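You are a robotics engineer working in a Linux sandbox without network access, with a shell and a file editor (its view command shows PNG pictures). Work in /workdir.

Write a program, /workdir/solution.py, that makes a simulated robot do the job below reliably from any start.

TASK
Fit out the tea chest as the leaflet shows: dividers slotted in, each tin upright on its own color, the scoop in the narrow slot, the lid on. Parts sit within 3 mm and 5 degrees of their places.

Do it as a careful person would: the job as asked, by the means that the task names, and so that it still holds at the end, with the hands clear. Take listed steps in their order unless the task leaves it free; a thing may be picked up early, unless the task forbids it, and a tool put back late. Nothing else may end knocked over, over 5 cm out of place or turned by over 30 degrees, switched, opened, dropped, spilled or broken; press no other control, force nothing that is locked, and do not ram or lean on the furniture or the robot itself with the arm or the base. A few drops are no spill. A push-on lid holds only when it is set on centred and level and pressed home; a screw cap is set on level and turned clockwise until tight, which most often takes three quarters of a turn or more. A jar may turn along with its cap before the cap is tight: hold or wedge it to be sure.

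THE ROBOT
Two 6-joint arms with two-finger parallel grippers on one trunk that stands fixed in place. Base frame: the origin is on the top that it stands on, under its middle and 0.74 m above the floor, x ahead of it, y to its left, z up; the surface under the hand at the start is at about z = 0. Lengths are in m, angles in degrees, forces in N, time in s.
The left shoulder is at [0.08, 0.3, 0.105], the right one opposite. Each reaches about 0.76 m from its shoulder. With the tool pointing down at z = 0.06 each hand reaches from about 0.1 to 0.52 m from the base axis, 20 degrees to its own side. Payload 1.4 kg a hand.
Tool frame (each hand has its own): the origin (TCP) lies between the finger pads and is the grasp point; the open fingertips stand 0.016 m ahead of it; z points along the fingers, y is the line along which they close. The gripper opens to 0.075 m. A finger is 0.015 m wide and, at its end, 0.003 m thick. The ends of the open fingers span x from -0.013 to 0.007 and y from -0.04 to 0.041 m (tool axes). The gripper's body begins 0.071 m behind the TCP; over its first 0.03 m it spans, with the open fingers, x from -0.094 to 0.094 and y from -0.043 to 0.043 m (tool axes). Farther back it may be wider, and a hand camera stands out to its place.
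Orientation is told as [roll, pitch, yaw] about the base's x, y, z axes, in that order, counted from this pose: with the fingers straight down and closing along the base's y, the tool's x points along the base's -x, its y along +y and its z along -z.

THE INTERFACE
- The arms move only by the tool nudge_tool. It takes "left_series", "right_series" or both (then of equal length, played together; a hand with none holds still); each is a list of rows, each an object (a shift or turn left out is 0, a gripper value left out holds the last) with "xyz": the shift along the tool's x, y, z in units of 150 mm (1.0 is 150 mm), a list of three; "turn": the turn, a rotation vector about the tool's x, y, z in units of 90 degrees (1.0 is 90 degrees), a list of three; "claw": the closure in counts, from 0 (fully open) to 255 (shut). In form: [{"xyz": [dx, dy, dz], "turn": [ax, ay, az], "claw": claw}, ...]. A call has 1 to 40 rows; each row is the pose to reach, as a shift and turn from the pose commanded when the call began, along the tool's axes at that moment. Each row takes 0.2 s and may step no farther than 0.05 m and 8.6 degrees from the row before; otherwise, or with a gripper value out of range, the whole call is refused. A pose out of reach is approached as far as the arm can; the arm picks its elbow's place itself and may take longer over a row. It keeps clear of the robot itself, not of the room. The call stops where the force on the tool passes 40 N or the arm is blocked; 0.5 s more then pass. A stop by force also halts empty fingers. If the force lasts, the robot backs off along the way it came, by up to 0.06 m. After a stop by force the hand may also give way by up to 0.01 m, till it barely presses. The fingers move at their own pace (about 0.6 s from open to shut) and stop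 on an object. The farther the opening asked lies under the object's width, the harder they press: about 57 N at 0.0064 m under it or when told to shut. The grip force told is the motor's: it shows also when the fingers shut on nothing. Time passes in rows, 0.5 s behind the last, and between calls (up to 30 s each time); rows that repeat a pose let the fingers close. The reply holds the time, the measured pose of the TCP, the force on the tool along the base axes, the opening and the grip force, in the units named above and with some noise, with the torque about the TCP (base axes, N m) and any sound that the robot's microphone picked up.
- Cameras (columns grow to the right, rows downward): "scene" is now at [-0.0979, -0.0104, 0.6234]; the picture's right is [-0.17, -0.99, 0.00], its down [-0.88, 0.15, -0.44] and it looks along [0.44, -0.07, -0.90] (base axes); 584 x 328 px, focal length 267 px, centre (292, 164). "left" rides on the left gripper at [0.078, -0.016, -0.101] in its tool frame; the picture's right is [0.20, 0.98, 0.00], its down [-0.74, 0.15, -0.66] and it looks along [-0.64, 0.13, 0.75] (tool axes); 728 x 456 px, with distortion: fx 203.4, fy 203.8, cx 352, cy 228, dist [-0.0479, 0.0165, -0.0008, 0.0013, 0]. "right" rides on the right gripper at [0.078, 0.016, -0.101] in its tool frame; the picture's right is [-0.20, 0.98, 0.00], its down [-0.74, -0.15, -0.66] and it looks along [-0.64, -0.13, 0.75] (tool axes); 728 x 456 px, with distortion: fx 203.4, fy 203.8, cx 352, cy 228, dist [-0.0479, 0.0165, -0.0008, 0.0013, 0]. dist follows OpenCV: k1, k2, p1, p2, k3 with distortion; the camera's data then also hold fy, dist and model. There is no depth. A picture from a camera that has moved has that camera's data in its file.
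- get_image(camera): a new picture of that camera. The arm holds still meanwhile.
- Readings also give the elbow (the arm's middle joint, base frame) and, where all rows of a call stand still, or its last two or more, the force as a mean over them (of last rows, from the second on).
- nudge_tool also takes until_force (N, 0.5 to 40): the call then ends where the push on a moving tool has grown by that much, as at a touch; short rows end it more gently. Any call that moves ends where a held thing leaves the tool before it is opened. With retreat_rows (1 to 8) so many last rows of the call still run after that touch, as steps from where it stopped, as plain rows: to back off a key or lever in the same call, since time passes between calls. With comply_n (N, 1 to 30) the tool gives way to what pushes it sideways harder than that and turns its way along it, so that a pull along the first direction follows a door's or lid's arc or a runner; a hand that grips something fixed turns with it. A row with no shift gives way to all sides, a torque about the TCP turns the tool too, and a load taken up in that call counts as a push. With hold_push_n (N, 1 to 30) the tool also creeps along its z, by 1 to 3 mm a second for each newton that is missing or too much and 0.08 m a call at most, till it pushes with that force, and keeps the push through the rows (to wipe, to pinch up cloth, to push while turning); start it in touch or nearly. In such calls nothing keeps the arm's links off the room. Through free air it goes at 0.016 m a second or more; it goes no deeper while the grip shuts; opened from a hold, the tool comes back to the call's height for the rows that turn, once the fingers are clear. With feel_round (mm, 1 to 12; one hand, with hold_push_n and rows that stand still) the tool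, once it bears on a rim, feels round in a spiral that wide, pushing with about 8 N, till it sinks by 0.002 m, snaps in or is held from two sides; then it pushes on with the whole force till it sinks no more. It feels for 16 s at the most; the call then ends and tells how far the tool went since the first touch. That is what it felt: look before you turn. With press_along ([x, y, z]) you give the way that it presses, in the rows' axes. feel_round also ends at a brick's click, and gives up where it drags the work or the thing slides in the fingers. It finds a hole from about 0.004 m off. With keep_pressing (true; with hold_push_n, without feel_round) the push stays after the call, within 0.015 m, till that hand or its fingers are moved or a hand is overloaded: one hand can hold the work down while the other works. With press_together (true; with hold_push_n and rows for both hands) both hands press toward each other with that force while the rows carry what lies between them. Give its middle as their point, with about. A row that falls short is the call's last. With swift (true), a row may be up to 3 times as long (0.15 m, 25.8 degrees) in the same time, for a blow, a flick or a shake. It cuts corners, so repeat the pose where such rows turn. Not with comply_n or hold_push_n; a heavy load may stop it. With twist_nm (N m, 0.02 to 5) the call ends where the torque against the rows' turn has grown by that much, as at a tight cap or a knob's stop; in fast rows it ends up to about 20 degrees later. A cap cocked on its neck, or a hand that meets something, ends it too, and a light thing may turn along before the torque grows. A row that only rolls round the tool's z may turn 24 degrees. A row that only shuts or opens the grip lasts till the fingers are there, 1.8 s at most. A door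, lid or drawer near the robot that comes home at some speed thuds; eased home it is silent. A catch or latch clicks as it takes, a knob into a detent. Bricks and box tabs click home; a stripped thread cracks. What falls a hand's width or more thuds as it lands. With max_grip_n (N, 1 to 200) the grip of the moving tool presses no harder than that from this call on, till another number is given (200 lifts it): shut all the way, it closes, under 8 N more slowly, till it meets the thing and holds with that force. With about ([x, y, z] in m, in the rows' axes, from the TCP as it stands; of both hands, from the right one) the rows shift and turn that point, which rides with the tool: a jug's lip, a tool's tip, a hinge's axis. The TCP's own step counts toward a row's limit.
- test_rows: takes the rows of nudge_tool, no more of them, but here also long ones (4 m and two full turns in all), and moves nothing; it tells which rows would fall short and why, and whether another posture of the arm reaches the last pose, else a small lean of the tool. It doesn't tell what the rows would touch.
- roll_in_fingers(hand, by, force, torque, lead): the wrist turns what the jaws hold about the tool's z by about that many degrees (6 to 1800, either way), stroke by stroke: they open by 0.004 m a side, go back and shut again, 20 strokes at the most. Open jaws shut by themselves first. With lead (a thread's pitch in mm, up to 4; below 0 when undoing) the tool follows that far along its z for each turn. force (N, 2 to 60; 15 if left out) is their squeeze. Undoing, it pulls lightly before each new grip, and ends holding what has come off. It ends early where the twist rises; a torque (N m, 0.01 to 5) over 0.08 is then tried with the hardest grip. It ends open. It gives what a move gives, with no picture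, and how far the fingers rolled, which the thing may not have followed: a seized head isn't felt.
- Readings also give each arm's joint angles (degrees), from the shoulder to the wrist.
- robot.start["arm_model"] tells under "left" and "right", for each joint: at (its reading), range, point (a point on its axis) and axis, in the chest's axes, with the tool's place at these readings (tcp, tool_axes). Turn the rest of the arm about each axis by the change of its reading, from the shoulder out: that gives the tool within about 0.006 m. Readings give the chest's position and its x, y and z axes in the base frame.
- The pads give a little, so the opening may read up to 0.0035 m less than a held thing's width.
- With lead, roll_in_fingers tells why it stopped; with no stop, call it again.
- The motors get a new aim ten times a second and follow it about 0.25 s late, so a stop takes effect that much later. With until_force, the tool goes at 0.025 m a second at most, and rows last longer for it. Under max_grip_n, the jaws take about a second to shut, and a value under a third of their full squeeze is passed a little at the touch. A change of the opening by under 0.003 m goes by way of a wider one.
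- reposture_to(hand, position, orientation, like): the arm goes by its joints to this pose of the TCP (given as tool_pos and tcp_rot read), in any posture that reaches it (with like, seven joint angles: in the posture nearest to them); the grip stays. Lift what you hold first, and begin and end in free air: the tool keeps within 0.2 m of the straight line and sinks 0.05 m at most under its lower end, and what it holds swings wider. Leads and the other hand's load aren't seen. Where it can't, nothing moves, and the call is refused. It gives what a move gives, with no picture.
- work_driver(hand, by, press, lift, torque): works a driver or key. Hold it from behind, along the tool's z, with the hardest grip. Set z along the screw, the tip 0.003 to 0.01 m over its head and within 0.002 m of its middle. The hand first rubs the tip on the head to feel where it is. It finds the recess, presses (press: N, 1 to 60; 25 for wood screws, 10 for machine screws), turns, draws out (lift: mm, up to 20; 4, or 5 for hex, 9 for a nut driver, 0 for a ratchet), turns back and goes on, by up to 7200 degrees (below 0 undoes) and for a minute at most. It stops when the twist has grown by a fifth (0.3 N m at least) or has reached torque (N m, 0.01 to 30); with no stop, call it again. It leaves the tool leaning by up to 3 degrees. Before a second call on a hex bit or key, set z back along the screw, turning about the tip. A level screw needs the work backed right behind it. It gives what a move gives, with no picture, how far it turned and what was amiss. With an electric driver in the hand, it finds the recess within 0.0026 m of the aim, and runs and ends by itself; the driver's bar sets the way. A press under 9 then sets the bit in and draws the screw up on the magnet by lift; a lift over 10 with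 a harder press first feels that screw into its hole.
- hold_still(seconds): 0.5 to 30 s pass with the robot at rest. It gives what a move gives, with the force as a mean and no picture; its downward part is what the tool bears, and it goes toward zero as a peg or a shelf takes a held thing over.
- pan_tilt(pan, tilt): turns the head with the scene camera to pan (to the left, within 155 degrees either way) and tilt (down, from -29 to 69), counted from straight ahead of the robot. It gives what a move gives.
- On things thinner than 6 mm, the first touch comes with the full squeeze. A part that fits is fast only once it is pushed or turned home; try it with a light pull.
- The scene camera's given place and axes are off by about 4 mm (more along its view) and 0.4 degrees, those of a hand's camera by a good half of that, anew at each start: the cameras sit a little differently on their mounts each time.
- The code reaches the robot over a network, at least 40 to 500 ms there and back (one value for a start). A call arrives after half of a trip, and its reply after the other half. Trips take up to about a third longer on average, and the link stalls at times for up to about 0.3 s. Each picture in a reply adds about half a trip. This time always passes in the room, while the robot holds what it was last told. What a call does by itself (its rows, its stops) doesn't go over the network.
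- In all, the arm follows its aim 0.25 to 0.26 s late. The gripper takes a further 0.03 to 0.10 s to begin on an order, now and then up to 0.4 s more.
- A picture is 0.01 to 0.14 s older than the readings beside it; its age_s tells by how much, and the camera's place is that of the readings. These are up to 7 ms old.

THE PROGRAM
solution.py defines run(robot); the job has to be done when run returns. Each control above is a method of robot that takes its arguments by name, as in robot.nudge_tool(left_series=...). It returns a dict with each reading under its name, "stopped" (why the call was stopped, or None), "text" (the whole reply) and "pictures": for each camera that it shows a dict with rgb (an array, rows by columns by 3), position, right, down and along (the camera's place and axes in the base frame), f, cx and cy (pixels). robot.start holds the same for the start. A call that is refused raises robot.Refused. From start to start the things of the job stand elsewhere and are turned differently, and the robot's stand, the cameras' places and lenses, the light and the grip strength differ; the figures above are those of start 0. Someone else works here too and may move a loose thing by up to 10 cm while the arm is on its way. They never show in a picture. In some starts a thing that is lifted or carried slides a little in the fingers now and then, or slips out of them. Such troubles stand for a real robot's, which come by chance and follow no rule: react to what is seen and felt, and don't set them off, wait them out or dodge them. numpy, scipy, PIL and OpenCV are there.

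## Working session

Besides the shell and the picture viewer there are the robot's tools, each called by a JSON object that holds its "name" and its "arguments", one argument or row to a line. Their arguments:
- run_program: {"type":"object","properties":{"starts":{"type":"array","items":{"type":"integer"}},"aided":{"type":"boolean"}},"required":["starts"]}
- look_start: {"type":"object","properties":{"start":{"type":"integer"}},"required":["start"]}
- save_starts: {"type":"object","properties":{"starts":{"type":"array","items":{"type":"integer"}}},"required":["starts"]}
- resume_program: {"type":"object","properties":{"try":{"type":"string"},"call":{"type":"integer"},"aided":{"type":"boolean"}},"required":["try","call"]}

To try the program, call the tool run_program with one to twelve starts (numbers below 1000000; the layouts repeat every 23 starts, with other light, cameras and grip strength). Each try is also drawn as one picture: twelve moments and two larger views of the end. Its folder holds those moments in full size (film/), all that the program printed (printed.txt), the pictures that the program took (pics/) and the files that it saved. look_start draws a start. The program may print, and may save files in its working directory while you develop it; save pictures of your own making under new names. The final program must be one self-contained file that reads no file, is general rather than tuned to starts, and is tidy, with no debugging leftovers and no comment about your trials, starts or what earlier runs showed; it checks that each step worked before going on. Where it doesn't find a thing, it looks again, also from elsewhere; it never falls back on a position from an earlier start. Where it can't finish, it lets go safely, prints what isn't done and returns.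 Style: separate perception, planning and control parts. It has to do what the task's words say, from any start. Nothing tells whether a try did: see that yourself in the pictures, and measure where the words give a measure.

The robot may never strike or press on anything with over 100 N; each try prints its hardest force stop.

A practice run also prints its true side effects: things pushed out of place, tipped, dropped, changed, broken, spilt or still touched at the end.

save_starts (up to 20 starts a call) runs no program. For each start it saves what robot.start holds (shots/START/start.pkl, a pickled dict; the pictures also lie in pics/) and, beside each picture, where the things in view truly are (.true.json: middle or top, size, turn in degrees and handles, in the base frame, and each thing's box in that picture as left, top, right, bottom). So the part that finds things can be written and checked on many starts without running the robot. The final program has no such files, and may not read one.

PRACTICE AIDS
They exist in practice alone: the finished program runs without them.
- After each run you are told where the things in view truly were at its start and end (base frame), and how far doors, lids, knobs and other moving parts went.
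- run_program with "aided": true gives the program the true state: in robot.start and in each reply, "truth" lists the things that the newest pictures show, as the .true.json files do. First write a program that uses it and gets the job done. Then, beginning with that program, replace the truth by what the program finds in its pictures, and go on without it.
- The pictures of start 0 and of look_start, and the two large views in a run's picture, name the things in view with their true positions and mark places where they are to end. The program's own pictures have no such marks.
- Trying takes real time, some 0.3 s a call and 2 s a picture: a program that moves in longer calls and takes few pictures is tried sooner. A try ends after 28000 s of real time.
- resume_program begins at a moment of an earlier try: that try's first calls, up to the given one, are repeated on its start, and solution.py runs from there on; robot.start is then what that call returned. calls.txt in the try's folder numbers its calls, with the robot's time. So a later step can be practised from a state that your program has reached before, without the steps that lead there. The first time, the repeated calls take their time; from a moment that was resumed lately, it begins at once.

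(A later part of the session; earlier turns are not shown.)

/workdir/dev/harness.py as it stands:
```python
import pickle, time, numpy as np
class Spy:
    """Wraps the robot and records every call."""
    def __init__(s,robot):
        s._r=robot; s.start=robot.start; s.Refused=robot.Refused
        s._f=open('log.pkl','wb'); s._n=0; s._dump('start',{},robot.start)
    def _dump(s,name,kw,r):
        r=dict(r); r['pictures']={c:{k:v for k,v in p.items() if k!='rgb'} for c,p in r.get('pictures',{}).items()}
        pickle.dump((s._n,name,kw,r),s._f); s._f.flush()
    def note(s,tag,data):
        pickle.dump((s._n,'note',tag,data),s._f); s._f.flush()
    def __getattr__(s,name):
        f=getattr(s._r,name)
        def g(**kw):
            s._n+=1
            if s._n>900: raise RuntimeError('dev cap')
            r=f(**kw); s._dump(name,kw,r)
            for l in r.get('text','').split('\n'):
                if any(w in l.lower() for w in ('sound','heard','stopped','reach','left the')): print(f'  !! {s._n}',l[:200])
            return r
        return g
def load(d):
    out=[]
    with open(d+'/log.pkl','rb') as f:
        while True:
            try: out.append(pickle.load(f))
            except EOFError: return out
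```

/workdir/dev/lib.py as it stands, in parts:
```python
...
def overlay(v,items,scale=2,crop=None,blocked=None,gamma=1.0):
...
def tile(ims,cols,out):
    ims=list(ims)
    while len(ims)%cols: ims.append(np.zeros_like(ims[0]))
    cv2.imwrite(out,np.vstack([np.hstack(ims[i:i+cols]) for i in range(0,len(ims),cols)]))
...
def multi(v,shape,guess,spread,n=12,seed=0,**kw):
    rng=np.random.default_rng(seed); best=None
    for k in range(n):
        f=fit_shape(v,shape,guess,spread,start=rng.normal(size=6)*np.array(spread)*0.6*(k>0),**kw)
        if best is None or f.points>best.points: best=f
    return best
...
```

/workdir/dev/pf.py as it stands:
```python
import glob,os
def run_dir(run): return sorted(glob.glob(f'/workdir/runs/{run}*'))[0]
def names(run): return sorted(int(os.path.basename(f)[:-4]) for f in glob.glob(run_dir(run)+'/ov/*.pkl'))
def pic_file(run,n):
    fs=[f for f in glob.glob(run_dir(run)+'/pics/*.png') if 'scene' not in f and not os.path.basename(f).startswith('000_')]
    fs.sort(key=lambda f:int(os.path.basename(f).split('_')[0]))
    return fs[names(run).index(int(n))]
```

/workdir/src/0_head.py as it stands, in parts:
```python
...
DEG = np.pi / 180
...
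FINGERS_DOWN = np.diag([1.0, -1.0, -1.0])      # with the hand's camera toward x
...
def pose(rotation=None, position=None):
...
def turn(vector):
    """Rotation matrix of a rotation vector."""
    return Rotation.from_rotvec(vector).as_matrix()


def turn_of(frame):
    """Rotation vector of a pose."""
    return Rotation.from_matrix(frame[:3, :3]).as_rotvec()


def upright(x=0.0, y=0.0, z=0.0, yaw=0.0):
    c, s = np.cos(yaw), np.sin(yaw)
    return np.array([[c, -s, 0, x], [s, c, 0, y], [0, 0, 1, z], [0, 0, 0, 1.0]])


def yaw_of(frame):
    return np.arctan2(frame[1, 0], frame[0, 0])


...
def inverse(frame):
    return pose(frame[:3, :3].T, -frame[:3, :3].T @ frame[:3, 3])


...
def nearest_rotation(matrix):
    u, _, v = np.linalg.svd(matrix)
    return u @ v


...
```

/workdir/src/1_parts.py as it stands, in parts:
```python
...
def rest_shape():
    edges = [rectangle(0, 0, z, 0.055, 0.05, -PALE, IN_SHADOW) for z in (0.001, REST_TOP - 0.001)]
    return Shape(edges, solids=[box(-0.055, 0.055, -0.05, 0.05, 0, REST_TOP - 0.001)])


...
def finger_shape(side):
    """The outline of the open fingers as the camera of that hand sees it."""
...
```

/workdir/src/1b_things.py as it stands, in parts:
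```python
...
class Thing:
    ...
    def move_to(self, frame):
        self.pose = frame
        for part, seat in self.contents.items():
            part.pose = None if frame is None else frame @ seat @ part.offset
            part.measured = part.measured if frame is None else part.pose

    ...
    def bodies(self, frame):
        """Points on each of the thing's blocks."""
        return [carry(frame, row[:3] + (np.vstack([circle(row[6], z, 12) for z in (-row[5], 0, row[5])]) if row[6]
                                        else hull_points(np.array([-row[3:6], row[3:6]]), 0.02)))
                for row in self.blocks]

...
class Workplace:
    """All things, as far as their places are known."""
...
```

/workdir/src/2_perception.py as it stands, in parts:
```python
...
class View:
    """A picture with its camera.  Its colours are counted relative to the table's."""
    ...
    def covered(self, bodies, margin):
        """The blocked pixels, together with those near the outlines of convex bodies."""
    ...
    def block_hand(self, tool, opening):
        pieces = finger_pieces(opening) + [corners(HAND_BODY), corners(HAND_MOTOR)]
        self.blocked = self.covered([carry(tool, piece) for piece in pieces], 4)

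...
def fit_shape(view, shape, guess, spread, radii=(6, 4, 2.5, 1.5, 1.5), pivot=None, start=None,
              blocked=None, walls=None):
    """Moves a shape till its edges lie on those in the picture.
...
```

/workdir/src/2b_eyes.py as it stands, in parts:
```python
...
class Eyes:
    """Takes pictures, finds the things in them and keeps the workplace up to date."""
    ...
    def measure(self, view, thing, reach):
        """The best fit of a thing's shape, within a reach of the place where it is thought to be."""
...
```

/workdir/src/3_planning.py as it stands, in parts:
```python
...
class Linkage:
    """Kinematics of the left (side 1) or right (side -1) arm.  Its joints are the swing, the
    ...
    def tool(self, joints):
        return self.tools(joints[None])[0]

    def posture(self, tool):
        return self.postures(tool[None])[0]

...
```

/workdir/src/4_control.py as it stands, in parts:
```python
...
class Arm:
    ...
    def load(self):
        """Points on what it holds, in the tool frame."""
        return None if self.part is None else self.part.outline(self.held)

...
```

```bash
cd /workdir; tail -22 runs/058_start407/calls.txt | awk '{printf "%s:%s:%s  ", $1,$2,$4}'; echo; ls runs/058_start407/pics | grep png | tail -8 | tr '\n' ' '; cat dev/wrapper.py; cat src/2_perception.py | sed -n 1,264p
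```

```text
272:559.7:nudge_tool  273:566.5:nudge_tool  274:566.5:get_image  275:570.0:nudge_tool  276:570.0:get_image  277:572.2:nudge_tool  278:572.3:get_image  279:575.2:nudge_tool  280:577.3:nudge_tool  281:577.4:get_image  282:579.5:nudge_tool  283:581.6:nudge_tool  284:583.6:nudge_tool  285:585.3:nudge_tool  286:586.5:nudge_tool  287:587.7:nudge_tool  288:589.2:nudge_tool  289:598.0:nudge_tool  290:599.3:nudge_tool  291:607.9:nudge_tool  292:608.9:nudge_tool  293:608.9:get_image  
304_right.png 306_right.png 309_right.png 312_right.png 314_right.png 316_right.png 319_right.png 332_left.png import sys; sys.path.insert(0,'/workdir/dev')
import debug
def run(robot): debug.go(robot)

# ======================================================================================
# Perception
# ======================================================================================

Fit = namedtuple("Fit", "pose support points")


class View:
    """A picture with its camera.  Its colours are counted relative to the table's."""

    TABLE = grid(np.arange(0.0, 0.52, 0.008), np.arange(-0.6, 0.6, 0.008), [0.0])

    def __init__(self, picture):
        axes = np.array([picture["right"], picture["down"], picture["along"]], float).T
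        self.pose = pose(nearest_rotation(axes), picture["position"])
        self.focal = np.array([picture["f"], picture.get("fy", picture["f"])], float)
        self.centre = np.array([picture["cx"], picture["cy"]], float)
        self.distortion = picture.get("dist", [0.0] * 5)
        self.rgb = cv2.GaussianBlur(np.asarray(picture["rgb"], np.float32), (0, 0), 0.6)
        self.size = np.array(self.rgb.shape[1::-1])
        self.blocked = np.zeros(self.rgb.shape[:2], np.uint8)
        self._maps = {}

    def rays(self, points):
        """Undistorted picture coordinates of points, and their depths."""
        local = carry(inverse(self.pose), points)
        return local[..., :2] / np.maximum(local[..., 2:], 1e-3), local[..., 2]

    def pixels(self, points):
        flat = np.clip(self.rays(points)[0], -4, 4)
        x, y = flat[..., 0], flat[..., 1]
        k1, k2, p1, p2, k3 = self.distortion
        r2 = x * x + y * y
        gain = 1 + r2 * (k1 + r2 * (k2 + r2 * k3))
        bent = np.stack([x * gain + 2 * p1 * x * y + p2 * (r2 + 2 * x * x),
                         y * gain + p1 * (r2 + 2 * y * y) + 2 * p2 * x * y], -1)
        return bent * self.focal + self.centre

    def shows(self, points, blocked=None):
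        """Which points lie in the picture and aren't behind something that was marked."""
        pixels = np.rint(self.pixels(points)).astype(int)
        inside = ((pixels >= 3) & (pixels < self.size - 3)).all(-1) & (self.rays(points)[1] > 0.02)
        pixels = np.clip(pixels, 0, self.size - 1)
        blocked = self.blocked if blocked is None else blocked
        return inside & (blocked[pixels[..., 1], pixels[..., 0]] == 0)

    def apart(self, shape, a, b):
        """By how many pixels a shape's edges differ between two poses, on average."""
        points = np.vstack([shape.edges, lump_outlines(self, shape, a)])[:, :3]
        points = points[self.shows(carry(a, points))]
        gaps = np.linalg.norm(self.pixels(carry(a, points)) - self.pixels(carry(b, points)), axis=1)
        return gaps.mean() if len(gaps) else 0.0

    def covered(self, bodies, margin):
        """The blocked pixels, together with those near the outlines of convex bodies."""
        blocked = self.blocked.copy()
        for points in bodies:
            points = points[self.rays(points)[1] > 0.005]
            if len(points) < 3:
                continue
            hull = points[cv2.convexHull(self.rays(points)[0].astype(np.float32), returnPoints=False)[:, 0]]
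            shares = np.linspace(0, 1, 6, endpoint=False)[:, None]
            rim = hull[:, None] + shares * (np.roll(hull, -1, 0) - hull)[:, None]
            outline = np.clip(self.pixels(rim.reshape(-1, 3)), -4000, 4000).round().astype(np.int32)
            cv2.fillPoly(blocked, [outline], 1)
            cv2.polylines(blocked, [outline], True, 1, 2 * margin + 1)
        return blocked

    def block_hand(self, tool, opening):
        pieces = finger_pieces(opening) + [corners(HAND_BODY), corners(HAND_MOTOR)]
        self.blocked = self.covered([carry(tool, piece) for piece in pieces], 4)

    @cached_property
    def relative(self):
        spots = np.rint(self.pixels(self.TABLE[self.shows(self.TABLE)])).astype(int)
        colours = self.rgb[spots[:, 1], spots[:, 0]] if len(spots) > 50 else self.rgb.reshape(-1, 3)
        return (self.rgb + 8) / (np.median(colours, 0).astype(np.float32) + 8)

    def likeness(self, name):
        """A picture of how much each pixel looks like a colour or a material."""
        if not self._maps:
            logs = np.log(self.relative)
            a, b, light = logs[..., 0] - logs[..., 1], logs[..., 2] - logs[..., 1], logs.mean(2)
            neutral = ramp(a, 0.06, -0.01) * ramp(a, -0.32, -0.22) * ramp(b, -0.02, 0.06) * ramp(b, 0.42, 0.3)
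            self._maps = {
                "red": ramp(a, 0.25, 0.5) * ramp(b, 0.45, 0.3),
                "green": ramp(a, -0.2, -0.4) * ramp(b, 0.12, -0.02),
                "blue": ramp(b - a, 0.45, 0.75) * ramp(a, 0.0, -0.15) * ramp(b, 0.1, 0.25),
                "yellow": ramp(b, -0.3, -0.55) * ramp(a, 0.25, 0.15) * ramp(a, -0.25, -0.15),
                "purple": ramp(b, 0.28, 0.5) * ramp(a, -0.02, 0.1),
                "black": neutral * ramp(light, -0.2, -0.45),
                "dark": np.maximum(neutral * ramp(light, -0.2, -0.45), ramp(light, -0.9, -1.3) * ramp(a, 0.14, 0.07)
                                   * ramp(a, -0.3, -0.2) * ramp(b, -0.08, -0.01) * ramp(b, 0.45, 0.33)),
                "bright": ramp(light, -0.6, 0.4),
                "white": neutral * ramp(light, -0.2, 0.1),
                "warm": ramp(a - b, -0.15, 0.45) * ramp(a, 0.45, 0.3) * ramp(a, -0.3, -0.15),
                "walnut": ramp(a, 0.03, 0.12) * ramp(light, -0.15, -0.4) * ramp(a, 0.55, 0.4),
                "maple": ramp(light, -0.1, 0.25) * ramp(b, 0.05, -0.03) * ramp(b, -0.35, -0.25)
                * ramp(a, 0.14, 0.08) * ramp(a, -0.14, -0.08),
                "table": ramp(np.hypot(a, b), 0.16, 0.08) * ramp(light, -0.6, -0.35),
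            }
        return self._maps[name]

    def share(self, name, points):
        """The mean of a likeness at points that lie in the picture."""
        columns, rows = np.rint(self.pixels(points)).astype(int).T
        return self.likeness(name)[rows, columns].sum() / max(1, len(points))


def hidden_by(solids, points, eye, slack=0.0004):
    """Which points are hidden from the eye by boxes."""
    if not len(solids) or not len(points):
        return np.zeros(len(points), bool)
    way = eye - points
    way = np.where(np.abs(way) < 1e-9, 1e-9, way)[:, None]
    a = (solids[:, 0] + slack - points[:, None]) / way
    b = (solids[:, 1] - slack - points[:, None]) / way
    enter, leave = np.minimum(a, b).max(2), np.maximum(a, b).min(2)
    return ((leave > np.maximum(enter, 0)) & (enter < 1)).any(1)


def lump_outlines(view, shape, frame, spacing=0.003):
    """Edge samples along the outer outline of a shape's lumps, in the shape's frame."""
    hulls = []
    for points, _ in shape.lumps:
        flat = view.rays(carry(frame, points))[0].astype(np.float32)
        order = cv2.convexHull(flat, returnPoints=False)[:, 0]
        hulls.append((points[order], flat[order]))
    found = [np.zeros((0, 13))]
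    for i, (points, tint) in enumerate(shape.lumps):
        rim = np.vstack([hulls[i][0], hulls[i][0][:1]])
        lengths = np.linalg.norm(np.diff(rim, axis=0), axis=1)
        ends = np.cumsum(lengths)
        marks = np.arange(spacing / 2, ends[-1], spacing)
        piece = np.searchsorted(ends, marks)
        along = (rim[piece + 1] - rim[piece]) / lengths[piece, None]
        places = rim[piece + 1] - (ends[piece] - marks)[:, None] * along
        keep = np.ones(len(places), bool)
        flat = view.rays(carry(frame, places))[0]
        for other, (_, outline) in enumerate(hulls):
            if other != i:
                keep &= [cv2.pointPolygonTest(outline, (float(x), float(y)), True) < -0.008 for x, y in flat]
        look = [0, 0, 0, IN_SHADOW] if tint is None else [*tint, 0]
        found.append(np.hstack([places, along, points.mean(0) - places, np.tile(look, (len(places), 1))])[keep])
    return np.vstack(found)


def match_edges(view, edges, frame, radius):
    """Looks across each edge sample for the edge in the picture.  Gives the pixel found, the
    edge's normal there, and its contrast as it would be in full light."""
    places = carry(frame, edges[:, :3])
    here = view.pixels(places)
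    tangent = view.pixels(places + 1e-4 * edges[:, 3:6] @ frame[:3, :3].T) - here
    length = np.linalg.norm(tangent, axis=1, keepdims=True)
    tangent /= length + 1e-12
    normal = tangent[:, ::-1] * [-1, 1]
    side = view.pixels(places + 1e-4 * edges[:, 6:9] @ frame[:3, :3].T) - here
    normal *= np.where((side * normal).sum(1) < 0, -1, 1)[:, None]

    steps = np.arange(-radius - 1, radius + 1.01, 0.5)
    colours = 0
    for offset in (-1, 0, 1):
        spots = ((here + offset * tangent)[:, None] + steps[:, None] * normal[:, None]).astype(np.float32)
        colours = colours + cv2.remap(view.relative, spots, None, cv2.INTER_CUBIC) / 3
    profile = np.einsum("nsc,nc->ns", colours, edges[:, 9:12])
    tinted = np.where(edges[:, 9:12].max(1, keepdims=True) > 0, np.maximum(profile, 0), profile)
    change = edges[:, 12:] * np.sqrt(np.square(colours[:, 2:] - colours[:, :-2]).mean(2))
    slope, steps = np.maximum(tinted[:, 2:] - tinted[:, :-2], change), steps[1:-1]
    peak = (slope[:, 1:-1] >= slope[:, :-2]) & (slope[:, 1:-1] > slope[:, 2:])
    merit = np.sqrt(slope[:, 1:-1]) * np.exp(-0.5 * (steps[1:-1] / radius) ** 2)
    best, rows = np.argmax(merit * peak, 1) + 1, np.arange(len(edges))
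    contrast = slope[rows, best] * peak[rows, best - 1]

    # The tint tells which edge it is; the whole of its rise tells where that edge lies.
    slope = np.maximum(profile[:, 2:] - profile[:, :-2], change)
    for _ in range(3):
        best = np.clip(best + np.argmax([slope[rows, best + i] for i in (-1, 0, 1)], 0) - 1, 1, len(steps) - 2)
    a, b, c = slope[rows, best - 1], slope[rows, best], slope[rows, best + 1]
    offsets = steps[best] + 0.25 * np.clip((a - c) / np.minimum(a - 2 * b + c, -1e-9), -1, 1)
    light = 0.2 + 0.8 * ramp(colours[rows, best + 1].mean(1), 0, 1)
    return here + offsets[:, None] * normal, normal, contrast / light


def fit_shape(view, shape, guess, spread, radii=(6, 4, 2.5, 1.5, 1.5), pivot=None, start=None,
              blocked=None, walls=None):
    """Moves a shape till its edges lie on those in the picture.

    spread holds how far it may be from the guess (three shifts, three turns, in the axes of the
    pivot); start is the first such offset to try; walls, a pose with boxes, may hide edges.
    The support of the result is the share of the visible edges that were found in place, with
    those that run along each of the shape's axes counting alike.
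    """
    guess = pose(nearest_rotation(guess[:3, :3]), guess[:3, 3])      # lest rounding errors pile up
    pivot = guess if pivot is None else pivot
    stiffness = np.diag(1 / np.square(spread))
    offset = np.zeros(6) if start is None else np.array(start, float)
    link, eye = inverse(pivot) @ guess, view.pose[:3, 3]

    def placed():
        return pivot @ pose(turn(offset[3:]), offset[:3]) @ link

    for radius in radii:
        frame = placed()
        edges = shape.edges[~hidden_by(shape.solids, shape.edges[:, :3], carry(inverse(frame), eye))]
        edges = np.vstack([edges, lump_outlines(view, shape, frame)])
        places = carry(frame, edges[:, :3])
        seen = view.shows(places, blocked)
        if walls is not None:
            back = inverse(walls[0])
            seen &= ~hidden_by(walls[1], carry(back, places), carry(back, eye))
        if seen.sum() < 12:
            return Fit(guess, 0.0, 0)
        edges, places = edges[seen], places[seen]
        found, normal, contrast = match_edges(view, edges, frame, radius)
        trust = ramp(contrast, 0.015, 0.1)
        here = view.pixels(places)
        pull = np.stack([((view.pixels(places + 1e-5 * axis) - here) * normal).sum(1) / 1e-5
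                         for axis in pivot[:3, :3].T], 1)
        arms = carry(inverse(pivot), places) - offset[:3]
        jacobian = np.hstack([pull, np.cross(arms, pull)])
        misfit = ((here - found) * normal).sum(1)
        for scale in (0.8, 0.5, 0.35, 0.35):
            weight = trust / (1 + (misfit / (scale * radius)) ** 2) ** 2 / (0.3 * radius) ** 2
            change = -np.linalg.solve(jacobian.T @ (jacobian * weight[:, None]) + stiffness,
                                      jacobian.T @ (weight * misfit) + stiffness @ offset)
            offset += change
            misfit += jacobian @ change
    agreeing = (np.abs(misfit) < 0.7) & (contrast > 0.03)
    runs = np.abs(edges[:, 3:6]).argmax(1)
    return Fit(placed(), np.average(agreeing, weights=np.minimum(1, 30 / np.bincount(runs)[runs])), agreeing.sum())


def scan(view, pattern, area, step, yaws, count, taken, blocked=None):
    """Slides a pattern over an area of the table (least and greatest x and y).  A pattern lists
    likenesses, each with a weight and the spots where it's expected.  Gives the best scores
    with their poses, away from the places that are taken by obstacles."""
    pad = int(max(np.hypot(*points.T[:2]).max() for _, _, points in pattern) / step) + 2
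    xs, ys = (np.arange(low - pad * step, high + (pad + 0.5) * step, step) for low, high in area)
    sights, layers = {}, []
    for name, weight, points in pattern:
        levels = np.round(points[:, 2] / 0.002) * 0.002
        for z in np.unique(levels):
            if z not in sights:
                plane = grid(xs, ys, [z]).reshape(len(xs), len(ys), 3)
                sights[z] = view.pixels(plane).astype(np.float32), view.shows(plane, blocked)
            layer = np.where(sights[z][1], cv2.remap(view.likeness(name), sights[z][0], None, cv2.INTER_LINEAR),
                             np.float32(0.3))
            layers.append((layer * np.float32(weight / len(points)), points[levels == z]))
    rows, columns = len(xs) - 2 * pad, len(ys) - 2 * pad
    scores = np.zeros((len(yaws), rows, columns), np.float32)
    for score, yaw in zip(scores, yaws):
        for layer, points in layers:
            for i, j in np.rint(carry(upright(yaw=yaw), points)[:, :2] / step).astype(int) + pad:
                score += layer[i:i + rows, j:j + columns]
    room = distance_to(taken, grid(xs[pad:-pad], ys[pad:-pad], [0.004])).reshape(rows, columns)
    scores[:, room < 0.012] = -np.inf
    peaks, near = [], int(0.012 / step) + 1
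    for _ in range(count):
        k, i, j = np.unravel_index(scores.argmax(), scores.shape)
        peaks.append((float(scores[k, i, j]), upright(xs[i + pad], ys[j + pad], 0, yaws[k])))
        alike = np.cos(np.asarray(yaws) - yaws[k]) > np.cos(25 * DEG)
        scores[alike, max(i - near, 0):i + near, max(j - near, 0):j + near] = -np.inf
    return peaks
```

```bash
cd /workdir/dev; cat > t110.py <<'EOF'
from lib import *
d='/workdir/runs/058_start406/pics/'
def view(n):
    p=json.load(open(d+n+'.json')); p['rgb']=cv2.imread(d+n+'.png')[:,:,::-1].copy(); v=View(p); v.pic=p; v.cam='right'; v.name=n; return v
w=Workplace(); div=w.dividers[2]; seat=w.rest.contents[div]
for x in w.dividers[:2]: del w.rest.contents[x]
truth=upright(0.191,-0.552,0,-116*DEG)
r=np.array([0.2,0.98,0]); 
mount=pose(nearest_rotation(np.array([[-0.20,0.98,0],[-0.74,-0.15,-0.66],[-0.64,-0.13,0.75]]).T),[0.078,0.016,-0.101])
ims=[]; last=None
for n,width in (('084_right',0.028),('086_right',0.028),('089_right',0.004),('093_right',0.004)):
    v=view(n); tool=v.pose@inverse(mount); v.block_hand(tool,width)
    g=truth if n!='093_right' else tool@last
    f=multi(v,w.rest.shape,g,[0.012]*3+[4*DEG]*3,n=60,radii=(12,8,5,3,2,1.5,1.5))
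    fr=fit_shape(v,rest_shape(),f.pose,[0.004]*3+[4*DEG]*3,(3,2,1.5,1.5),blocked=v.covered(div.bodies(f.pose@seat),2))
    fd=fit_shape(v,div.shape,f.pose@seat,[0.004]*3+[6*DEG]*3,(3,2,1.5,1.5))
    last=inverse(tool)@f.pose
    print(n,'sup',round(f.support,2),f.points,'rest pose',(f.pose[:3,3]*1000).round(1),'tilt in own axes',np.degrees(turn_of(inverse(upright(yaw=yaw_of(f.pose)))@f.pose)).round(1),'yaw',round(yaw_of(f.pose)/DEG,1))
    print('   tool in rest',((inverse(f.pose@seat)@tool)[:3,3]*1000).round(1),np.degrees(Rotation.from_matrix((inverse(f.pose@seat)@tool)[:3,:3]@FINGERS_DOWN.T).as_euler('ZYX')).round(1))
    e=inverse(fr.pose@seat)@fd.pose; print('   div in rest',round(fr.support,2),round(fd.support,2),(e[:3,3]*1000).round(1),np.degrees(turn_of(e)).round(1))
    ims.append(overlay(v,[(rest_shape(),fr.pose),(div.shape,fd.pose)],2,crop=(300,260)))
tile(ims,2,'/workdir/view/a.png')
EOF
python3 t110.py; grep -h "held vs plan" -B3 ../runs/057_start34[0-3]/trace.txt | grep -A3 "divider within" | grep "held vs" | head -20
```

```text
084_right sup 0.83 234 rest pose [ 193.8 -554.2    3.7] tilt in own axes [-0.4 -0.9 -0. ] yaw -115.1
   tool in rest [21.4 -5.6 68.9] [-179.2   -1.8   -0.6]
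   div in rest 0.89 0.86 [-1.6 -1.2  1.7] [-3.6  2.4 -0.2]
086_right sup 0.84 226 rest pose [ 193.7 -554.2    3.7] tilt in own axes [-0.4 -0.9 -0. ] yaw -115.1
   tool in rest [20.3 -6.8 51.5] [-179.8   -1.1   -0.5]
   div in rest 0.83 0.94 [-1.2 -1.3  1.8] [-3.7  1.6 -0.2]
089_right sup 0.69 161 rest pose [ 186.9 -553.6  -21.5] tilt in own axes [ 9.2 -2.4  0.2] yaw -115.6
   tool in rest [21.2  9.6 52.6] [180.   -1.2   3.7]
   div in rest 0.51 0.66 [ 1.9  0.3 -8. ] [-0.5 -1.2  0.2]
093_right sup 0.7 174 rest pose [ 248.4 -256.3   38.4] tilt in own axes [ 6.6 -2.1  0.1] yaw 82.2
   tool in rest [21.3 13.8 66.8] [-179.7   -0.1    4. ]
   div in rest 0.48 0.68 [ 1.6 -0.1  1.1] [ 1.4 -1.9  0.9]
  width 0.0041 held vs plan [-0.1  0.1 -0.6] [ 0.2  0.5 -0.1] [-72.  49.  54.  66.   5.  23.]
  width 0.0041 held vs plan [-0.8 -0.2 -1.1] [ 0.2 -0.   0.2] [ 64.   1. 124.  60.   2. -22.]
  width 0.0041 held vs plan [ 0.7 -0.2  0.9] [-0.3 -0.2  0. ] [ 71.  -2. 127.  61.   2. -16.]
  width 0.0041 held vs plan [-0.1 -0.2 -1. ] [0.3 0.1 0.3] [-42.  -7. 132.  56.   0.  12.]
  width 0.0041 held vs plan [ 0.3 -0.1 -0.8] [0.4 0.1 0.2] [-51.  -4. 129.  55.   1.   4.]
  width 0.0041 held vs plan [ 0.3 -0.4  0.2] [-0.2 -0.2  0.2] [-60.  -4. 129.  55.   1.  -3.]
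  width 0.0041 held vs plan [-1.1 -0.2 -0.3] [0.3 0.3 0.3] [-67.  15. 108.  61.  -4.  47.]
  width 0.0041 held vs plan [-0.7 -0.2 -0.2] [-0.1 -0.3  0.2] [-72.  10. 113.  56.   1.  43.]
  width 0.0041 held vs plan [ 0.2 -0.2 -0.5] [-0.3 -0.2  0.1] [-78.   5. 119.  56.   1.  38.]
  width 0.0042 held vs plan [-1.1 -0.  -1.4] [-0.3  0.2  0.3] [ 29.  -2. 126.  48. -16. -62.]
  width 0.0042 held vs plan [ 0.  -0.2  0.2] [-0.2 -0.4  0.1] [ 50.   8. 118.  59.   5. -44.]
  width 0.0042 held vs plan [-0.4 -0.2  0.3] [0.  0.1 0.5] [ 46. -11. 134.  49.  -8. -46.]
```

View /workdir/view/a.png

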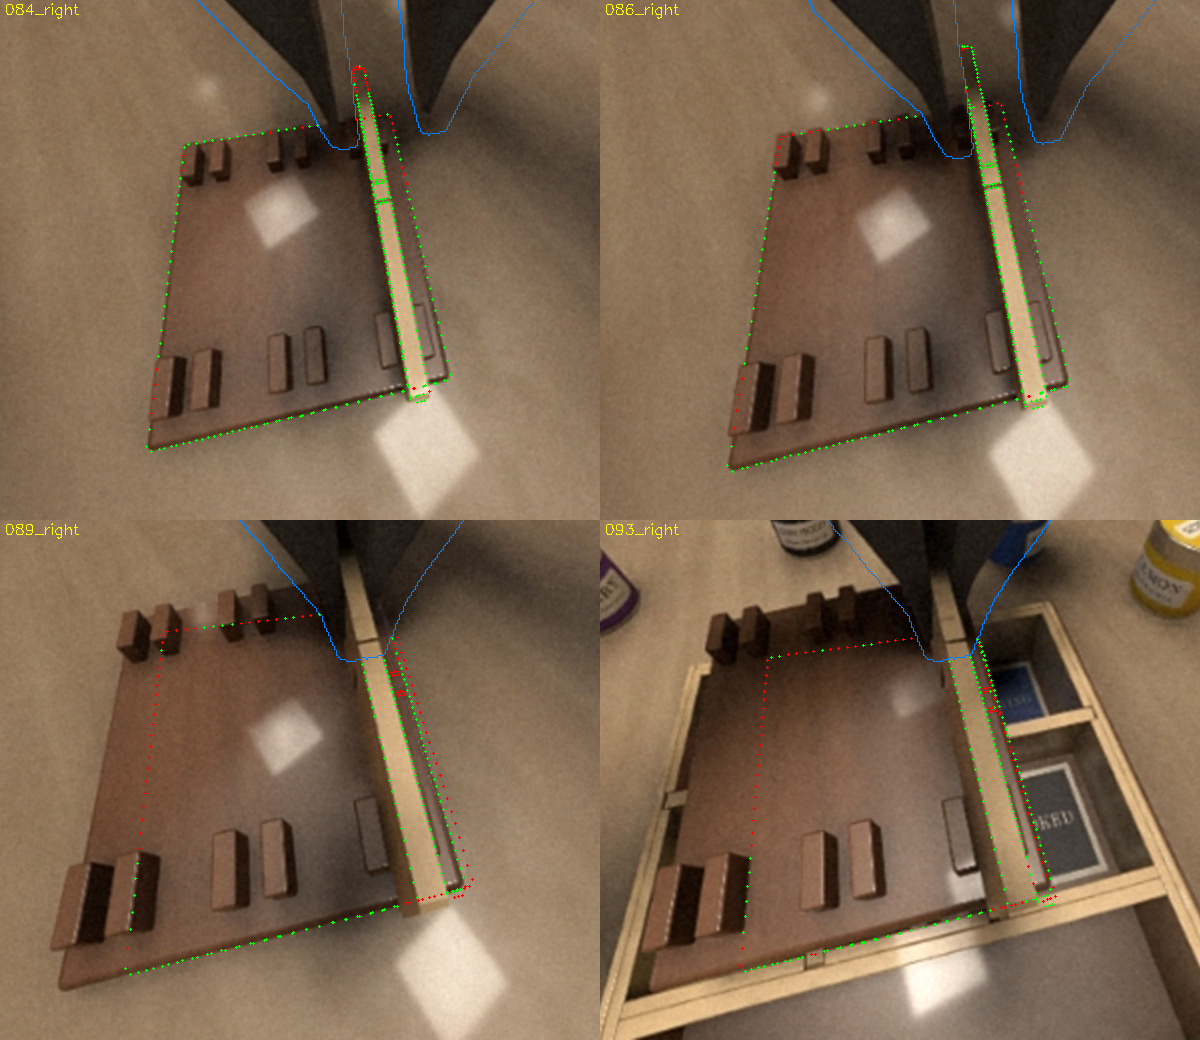

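```bash
cd /workdir/dev; cat > t110.py <<'EOF'
from lib import *
d='/workdir/runs/058_start406/pics/'
def view(n):
    p=json.load(open(d+n+'.json')); p['rgb']=cv2.imread(d+n+'.png')[:,:,::-1].copy(); v=View(p); v.pic=p; v.cam='right'; v.name=n; return v
w=Workplace(); div=w.dividers[2]; seat=w.rest.contents[div]
for x in w.dividers[:2]: del w.rest.contents[x]
truth=upright(0.1937,-0.5542,0.0037,-115.1*DEG)
mount=pose(nearest_rotation(np.array([[-0.20,0.98,0],[-0.74,-0.15,-0.66],[-0.64,-0.13,0.75]]).T),[0.078,0.016,-0.101])
v=view('000_right'); v.relative=np.log(v.relative); tool=v.pose@inverse(mount)
fit=fit_shape(v,finger_shape(-1),tool,[0.002]*3+[0.25*DEG]*3,(8,5,3,2,1.5),v.pose); m2=inverse(fit.pose)@v.pose; print(fit.support,(inverse(mount)@m2))
ims=[]; last=None
for n,width in (('084_right',0.028),('086_right',0.028),('089_right',0.004),('093_right',0.004)):
    v=view(n); tool=v.pose@inverse(m2); v.block_hand(tool,width)
    g=truth if n!='093_right' else tool@last
    b=v.covered(div.bodies(g@seat),4)
    fr=multi(v,rest_shape(),g,[0.005]*3+[3*DEG]*3,n=40,radii=(12,8,5,3,2,1.5,1.5),blocked=b)
    fd=multi(v,div.shape,fr.pose@seat,[0.002]*3+[3*DEG]*3,n=30,radii=(5,3,2,1.5,1.5))
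    last=inverse(tool)@fr.pose
    print(n,'sup',round(fr.support,2),fr.points,'rest pose',(fr.pose[:3,3]*1000).round(1),'tilt in own axes',np.degrees(turn_of(inverse(upright(yaw=yaw_of(fr.pose)))@fr.pose)).round(1),'yaw',round(yaw_of(fr.pose)/DEG,1))
    print('   tool in rest',((inverse(fr.pose@seat)@tool)[:3,3]*1000).round(1),np.degrees(turn_of(inverse(fr.pose@seat)@tool@inverse(upright(yaw=np.pi)@pose(FINGERS_DOWN)))).round(1), 'tool',(tool[:3,3]*1000).round(1))
    e=inverse(fr.pose@seat)@fd.pose; print('   div in rest',round(fd.support,2),(e[:3,3]*1000).round(1),np.degrees(turn_of(e)).round(1))
    ims.append(overlay(v,[(rest_shape(),fr.pose),(div.shape,fd.pose)],2,crop=(300,260)))
tile(ims,2,'/workdir/view/a.png')
EOF
python3 t110.py
```

```text
0.9896694214876033 [[ 1.     0.002 -0.003 -0.002]
 [-0.002  1.    -0.007 -0.001]
 [ 0.003  0.007  1.     0.001]
 [ 0.     0.     0.     1.   ]]
084_right sup 0.89 104 rest pose [ 193.8 -554.2    3.1] tilt in own axes [ 0.9 -1.   0. ] yaw -115.0
   tool in rest [22.7 -1.5 72.5] [-0.6  1.4  0.7] tool [ 149.7 -557.1   83.4]
   div in rest 0.86 [-0.7 -1.2  1.5] [-3.5  1.1 -0.1]
086_right sup 0.86 101 rest pose [ 193.6 -554.2    3. ] tilt in own axes [ 0.7 -1.   0. ] yaw -115.1
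   tool in rest [21.5 -3.2 55.1] [-0.5  0.7  0.2] tool [ 148.6 -555.7   66. ]
   div in rest 0.94 [-0.6 -1.4  1.7] [-3.6  0.8 -0.1]
089_right sup 0.82 106 rest pose [ 194.7 -556.3    1.6] tilt in own axes [-5.1 -1.3 -0.1] yaw -115.7
   tool in rest [21.9 -8.8 23.4] [10.7 -0.3  0.2] tool [ 147.9 -557.1   37.4]
   div in rest 0.49 [-0.  -4.3  1.3] [-7.3  0.9  0.1]
093_right sup 0.89 113 rest pose [ 236.5 -256.5   78.1] tilt in own axes [-6.  -1.2 -0.1] yaw 82.0
   tool in rest [22.5 -7.4 22.4] [ 8.7 -1.3  0.5] tool [ 279.2 -240.5  113.4]
   div in rest 0.49 [-0.9 -0.8  0.4] [-5.5  1.1 -2.8]
```

```bash
cd /workdir/dev; cat >> t110.py <<'EOF'
L=Linkage(-1)
for n in ('015','017','021','052','054','058','084','086','089'):
    v=view(n+'_right'); tool=v.pose@inverse(m2)
    print(n,(tool[:3,3]*1000).round(1),np.degrees(turn_of(inverse(upright(yaw=-115.1*DEG))@tool@inverse(upright(yaw=np.pi)@pose(FINGERS_DOWN)))).round(1),np.degrees(L.posture(tool)).round(1))
EOF
python3 t110.py | tail -9; grep -h "divider within" ../runs/057_start34[0-5]/trace.txt | awk '{$1="";print}' | head -70
```

```text
015 [ 230.4 -567.5   84.4] [-0.2 -0.1 -0.9] [-63.7  15.9  95.6  68.6   0.2  52.3]
017 [ 224.5 -569.9   66.2] [-0.2 -0.4  0.2] [-64.6  16.5  99.   64.4   0.4  50.4]
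021 [ 225.9 -568.1   41. ] [-0.2 -0.6  0.3] [-64.1  17.6 103.5  58.8   0.6  50.7]
052 [ 187.2 -566.8   83.2] [-0.2  0.6  1.1] [-70.5  12.9  99.8  67.9  -0.3  43.4]
054 [ 185.4 -572.9   65.6] [0.5 0.1 0. ] [-71.4  13.9 102.6  63.3  -0.5  43.7]
058 [ 184.1 -572.2   41.1] [-0.1 -1.   0.1] [-70.9  14.7 107.1  57.5   0.8  44.1]
084 [ 149.7 -557.1   83.4] [0.3 0.4 0.8] [-76.7   8.2 105.3  66.6  -0.5  37.6]
086 [ 148.6 -555.7   66. ] [ 0.3 -0.3  0.2] [-76.7   8.1 109.4  62.1  -0.   38.2]
089 [ 147.9 -557.1   37.4] [ 5.6 -1.6 -0.3] [-78.9   6.4 118.2  50.8  -3.6  36.6]
 long divider within sup 0.73 n 193 [-0.16 -0. 0.01] [ 0. 0. -0.]
 long divider within sup 0.79 n 215 [-0.16 0.01 0.05] [ 0. 0. -0.]
 long divider within sup 0.96 n 79 [-0.11 0.12 0.09] [-0.6 0. 0.4]
 long divider within sup 0.79 n 213 [-0.73 0.33 0.02] [ 0. 0. -0.]
 first short divider within sup 0.93 n 158 [ 0.03 -0.1 0.02] [-0.2 -0. -0. ]
 first short divider within sup 0.91 n 156 [-0.02 -0.07 0.05] [-0.1 -0. -0. ]
 first short divider within sup 0.96 n 77 [0.06 0.02 0.09] [ 0.1 -0. -0. ]
 first short divider within sup 0.89 n 151 [ 0.32 -0.23 0.04] [-0.2 -0. 0. ]
 second short divider within sup 0.90 n 154 [0.02 0.17 0.01] [ 0.3 0. -0. ]
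 second short divider within sup 0.88 n 155 [0.02 0.07 0.01] [ 0.1 0. -0. ]
 second short divider within sup 0.96 n 83 [0.02 0.09 0. ] [ 0. 0. -0.2]
 second short divider within sup 0.81 n 137 [0.31 0.13 0.04] [-0.1 0. 0.1]
 long divider within sup 0.76 n 188 [0.1 0.02 0.01] [-0. 0. 0.]
 long divider within sup 0.68 n 206 [-0.03 0.08 0.02] [ 0.1 0. -0. ]
 long divider within sup 0.73 n 81 [-0.11 -0.06 0.04] [-0.1 0. -0. ]
 long divider within sup 0.70 n 189 [-1.11 0.15 -0. ] [ 0.2 0. -0.2]
 first short divider within sup 0.92 n 159 [-0.04 0.03 0.02] [ 0.1 0. -0. ]
 first short divider within sup 0.86 n 158 [-0.01 0.03 0.04] [ 0.1 0. -0. ]
 first short divider within sup 0.87 n 70 [-0.07 0.14 0.06] [ 0.4 0. -0.3]
 first short divider within sup 0.79 n 131 [-0.51 -0.13 0.04] [-0.1 -0. -0.1]
 second short divider within sup 0.92 n 159 [0.03 0.07 0.01] [ 0.1 0. -0.1]
 second short divider within sup 0.76 n 151 [0.01 0.05 0.06] [ 0.1 0. -0. ]
 second short divider within sup 0.80 n 65 [ 0.01 -0.26 0.08] [-0.2 0. -0.3]
 second short divider within sup 0.81 n 135 [-0.45 -0.04 0.04] [-0.2 -0. -0.5]
 long divider within sup 0.82 n 191 [ 0.09 0.06 -0.01] [0.1 0. 0. ]
 long divider within sup 0.71 n 207 [ 0.01 0.01 -0.01] [ 0.1 0. -0. ]
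 long divider within sup 0.71 n 81 [-0.23 -0.18 -0. ] [-0.1 0. -0.2]
 long divider within sup 0.74 n 194 [-0.89 0.19 -0.01] [ 0.2 -0. -0.3]
 first short divider within sup 0.90 n 158 [0.01 0.03 0.02] [ 0.1 0. -0. ]
 first short divider within sup 0.93 n 162 [-0.02 0.03 0.05] [ 0.1 0. -0. ]
 first short divider within sup 0.99 n 75 [-0.09 -0.22 0.07] [ 0.2 0. -0.5]
 first short divider within sup 0.87 n 137 [-0.65 0.04 0.05] [-0. -0. 0.2]
 second short divider within sup 0.88 n 149 [-0.01 0.19 0.01] [ 0.3 0. -0.1]
 second short divider within sup 0.91 n 161 [-0.03 0.08 0.05] [ 0.2 0. -0.1]
 second short divider within sup 0.94 n 73 [-0.03 -0.02 0.07] [ 0.3 0. -0.4]
 second short divider within sup 0.93 n 144 [-0.69 0.11 0.04] [-0.1 -0. -0.1]
 long divider within sup 0.74 n 206 [-0.49 0.07 0.01] [ 0.1 -0. 0. ]
 long divider within sup 0.69 n 200 [-0.7 0.08 0.04] [ 0.2 -0. 0. ]
 long divider within sup 0.74 n 65 [-0.62 -0.34 0.05] [-1. -0. -0.3]
 long divider within sup 0.69 n 190 [ 0.38 -0.44 0.03] [-0.4 -0. 0. ]
 first short divider within sup 0.96 n 164 [0.03 0.06 0.03] [ 0. -0. -0.1]
 first short divider within sup 0.93 n 157 [-0.01 -0.01 0.05] [-0.1 -0. -0. ]
 first short divider within sup 0.97 n 84 [-0.01 -0.07 0.1 ] [-0.2 -0. -0.3]
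 first short divider within sup 0.77 n 131 [-0.27 0. -0. ] [-0. 0. -0.4]
 second short divider within sup 0.81 n 138 [-0.01 0.01 0.02] [ 0. 0. -0.]
 second short divider within sup 0.76 n 129 [-0.03 0.1 0.05] [0.2 0. 0. ]
 second short divider within sup 0.77 n 58 [-0.01 -0.07 0.06] [-0.1 0. -0. ]
 second short divider within sup 0.92 n 141 [-0.21 -0.1 0.04] [-0.1 0. 0.1]
 long divider within sup 0.80 n 214 [-0.32 0.1 -0. ] [ 0.2 0. -0. ]
 long divider within sup 0.59 n 188 [-0.95 0.1 0.01] [ 0.1 0. -0. ]
 long divider within sup 0.84 n 80 [-0.16 -0. 0.04] [ 0.1 0. -0.1]
 long divider within sup 0.67 n 193 [-1.16 -0.05 -0. ] [ 0. 0. -0.2]
 first short divider within sup 0.88 n 157 [-1.43 -0.11 0.02] [-0.1 0. -0. ]
 first short divider within sup 0.80 n 151 [-0.04 0.07 0.06] [ 0.2 0. -0.1]
 first short divider within sup 0.76 n 60 [-0.58 0.06 0.08] [ 0.3 0. -0.2]
 first short divider within sup 0.85 n 138 [-0.5 0.1 0.04] [ 0. -0. -0.2]
 second short divider within sup 0.79 n 132 [0.04 0.19 0.02] [ 0.3 0. -0.1]
 second short divider within sup 0.85 n 156 [ 0.01 -0.01 0.06] [-0. 0. -0.]
 second short divider within sup 0.82 n 71 [-0.01 -0.09 0.08] [-0. 0. -0.1]
 second short divider within sup 0.87 n 133 [-0.48 0.1 0.03] [ 0.1 -0. -0.1]
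 long divider within sup 0.69 n 189 [0.11 0.02 0.01] [ 0. 0. -0.]
 long divider within sup 0.61 n 195 [ 0.03 -0.04 0.01] [-0. 0. -0.]
 long divider within sup 0.85 n 82 [-0.02 -0.17 0.04] [-0.2 0. -0.1]
 long divider within sup 0.67 n 177 [-0.88 0.28 0.01] [ 0.1 -0. -0.2]
 first short divider within sup 0.83 n 148 [-0.04 0.06 0.04] [ 0.2 0. -0. ]
 first short divider within sup 0.93 n 160 [-0.02 0. 0.09] [ 0. 0. -0.]
 first short divider within sup 0.91 n 65 [0.04 0.09 0.12] [ 0.3 0. -0.2]
 first short divider within sup 0.84 n 143 [-0.53 0.06 0.03] [ 0.1 0. -0.1]
 second short divider within sup 0.89 n 151 [-0.02 -0.01 0.04] [-0. 0. 0.1]
 second short divider within sup 0.85 n 155 [-0.1 -0.02 0.1 ] [-0. 0. 0.]
```

View /workdir/view/a.png

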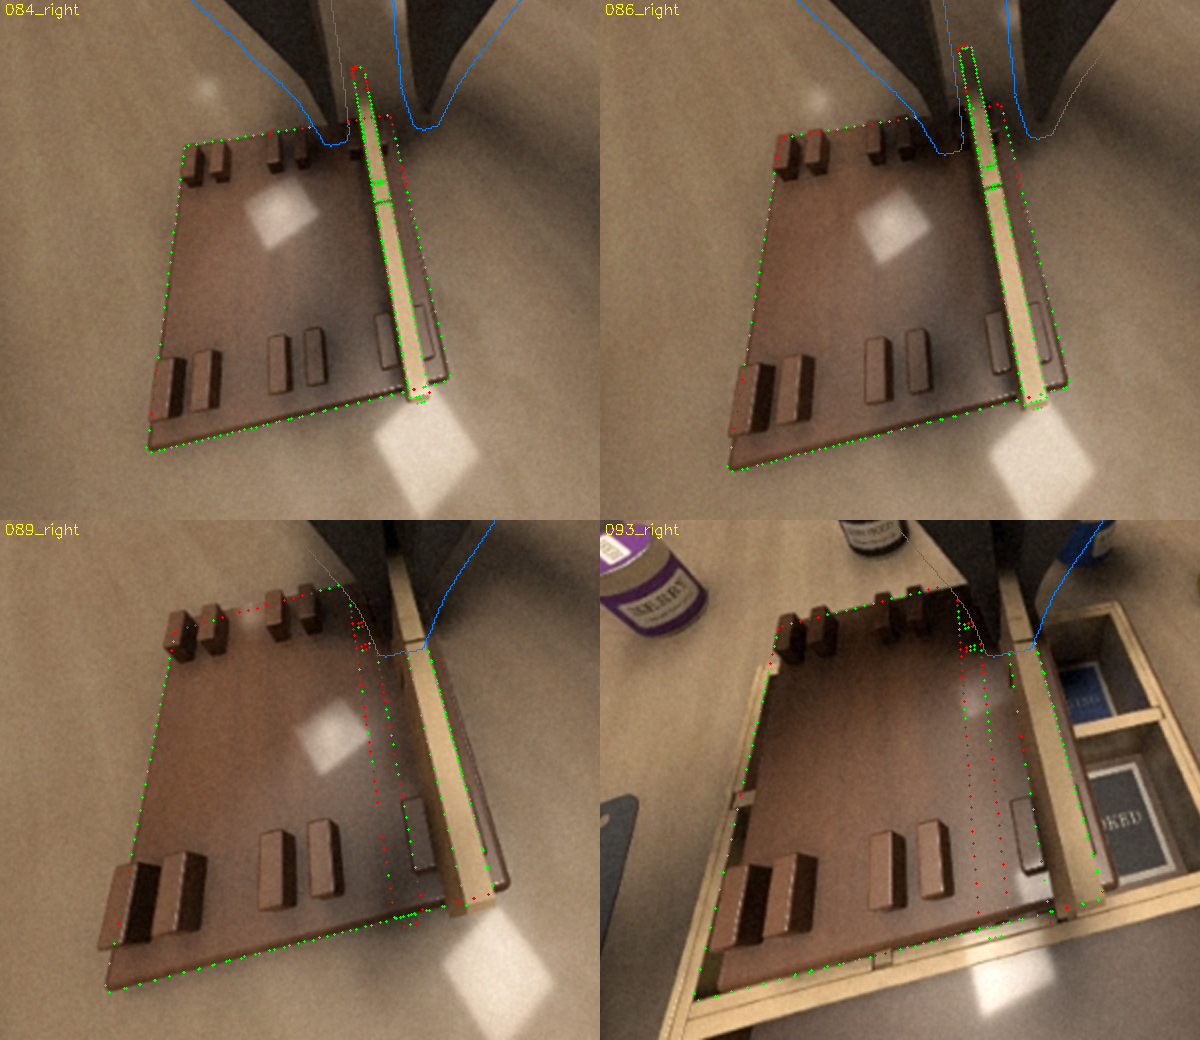

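```bash
cd /workdir/dev; cat > t111.py <<'EOF'
from lib import *
d='/workdir/runs/058_start406/pics/'
def view(n):
    p=json.load(open(d+n+'.json')); p['rgb']=cv2.imread(d+n+'.png')[:,:,::-1].copy(); v=View(p); v.pic=p; v.cam='right'; v.name=n; v.items=[]; return v
w=Workplace(); div=w.dividers[2]; seat=w.rest.contents[div]
for x in w.dividers[:2]: del w.rest.contents[x]
mount=pose(nearest_rotation(np.array([[-0.20,0.98,0],[-0.74,-0.15,-0.66],[-0.64,-0.13,0.75]]).T),[0.078,0.016,-0.101])
v=view('000_right'); v.relative=np.log(v.relative); tool=v.pose@inverse(mount)
fit=fit_shape(v,finger_shape(-1),tool,[0.002]*3+[0.25*DEG]*3,(8,5,3,2,1.5),v.pose); m2=inverse(fit.pose)@v.pose
e=Eyes.__new__(Eyes); e.workplace=w; e.arms={}
rng=np.random.default_rng(0); ims=[]
for n,width in (('084_right',0.028),('086_right',0.028),('089_right',0.004)):
    v=view(n); tool=v.pose@inverse(m2); v.block_hand(tool,width)
    for k in range(7):
        w.rest.move_to(upright(0.1937+rng.normal()*0.0015,-0.5542+rng.normal()*0.0015,0.003,-115.1*DEG)@pose(turn(np.array([0.3,-0.9,0])*DEG)))
        f=e.measure(v,w.rest,0 if k<6 else 0.04)
        print(n,round(f.support,2),f.points,(f.pose[:3,3]*1000).round(1),np.degrees(turn_of(inverse(upright(yaw=yaw_of(f.pose)))@f.pose)).round(1))
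        if k in(0,6): ims.append(overlay(v,[(w.rest.shape,f.pose)],2,crop=(240,260)))
tile(ims,3,'/workdir/view/a.png')
EOF
python3 t111.py; grep -h "divider rest r" ../runs/05[3-7]_start*/trace.txt | sed 's/.*\] \[/[/; s/[][]/ /g' | awk '{r=$1<0?-$1:$1; b=int(r*2)/2; h[b]++} END{for(k in h) print k,h[k]}' | sort -n | head -20
```

```text
084_right 0.83 233 [ 193.8 -554.2    3.7] [-0.4 -0.9 -0. ]
084_right 0.83 233 [ 193.8 -554.2    3.7] [-0.4 -0.9 -0. ]
084_right 0.83 234 [ 193.8 -554.2    3.7] [-0.4 -0.9 -0. ]
084_right 0.83 233 [ 193.8 -554.2    3.7] [-0.4 -0.9 -0. ]
084_right 0.83 233 [ 193.8 -554.2    3.7] [-0.4 -0.9 -0. ]
084_right 0.83 233 [ 193.8 -554.2    3.7] [-0.4 -0.9 -0. ]
084_right 0.83 234 [ 193.8 -554.2    3.7] [-0.4 -0.9 -0. ]
086_right 0.82 236 [ 193.7 -554.2    3.7] [-0.4 -0.9 -0. ]
086_right 0.82 236 [ 193.7 -554.2    3.7] [-0.4 -0.9 -0. ]
086_right 0.82 237 [ 193.7 -554.2    3.7] [-0.4 -0.9 -0. ]
086_right 0.82 236 [ 193.7 -554.2    3.7] [-0.4 -0.9 -0. ]
086_right 0.82 236 [ 193.7 -554.2    3.7] [-0.4 -0.9 -0. ]
086_right 0.82 236 [ 193.7 -554.2    3.7] [-0.4 -0.9 -0. ]
086_right 0.82 236 [ 193.7 -554.2    3.7] [-0.4 -0.9 -0. ]
089_right 0.67 123 [ 191.5 -554.6    4.5] [-1.9 -1.2 -0. ]
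089_right 0.68 124 [ 191.5 -554.6    4.6] [-1.9 -1.2 -0. ]
089_right 0.68 124 [ 191.5 -554.6    4.6] [-1.9 -1.2 -0. ]
089_right 0.68 117 [ 192.1 -555.1    2.3] [-0.8 -2.9 -0. ]
089_right 0.67 123 [ 191.5 -554.6    4.5] [-1.9 -1.2 -0. ]
089_right 0.45 102 [ 195.9 -553.8   -4.2] [ 3.2 -1.1  0. ]
089_right 0.69 124 [ 191.8 -554.5   10. ] [-1.8 -1.  -0. ]
0 123
0.5 67
1 42
1.5 18
2 7
2.5 4
3 3
3.5 5
4 4
4.5 1
5 1
5.5 1
6 1
```

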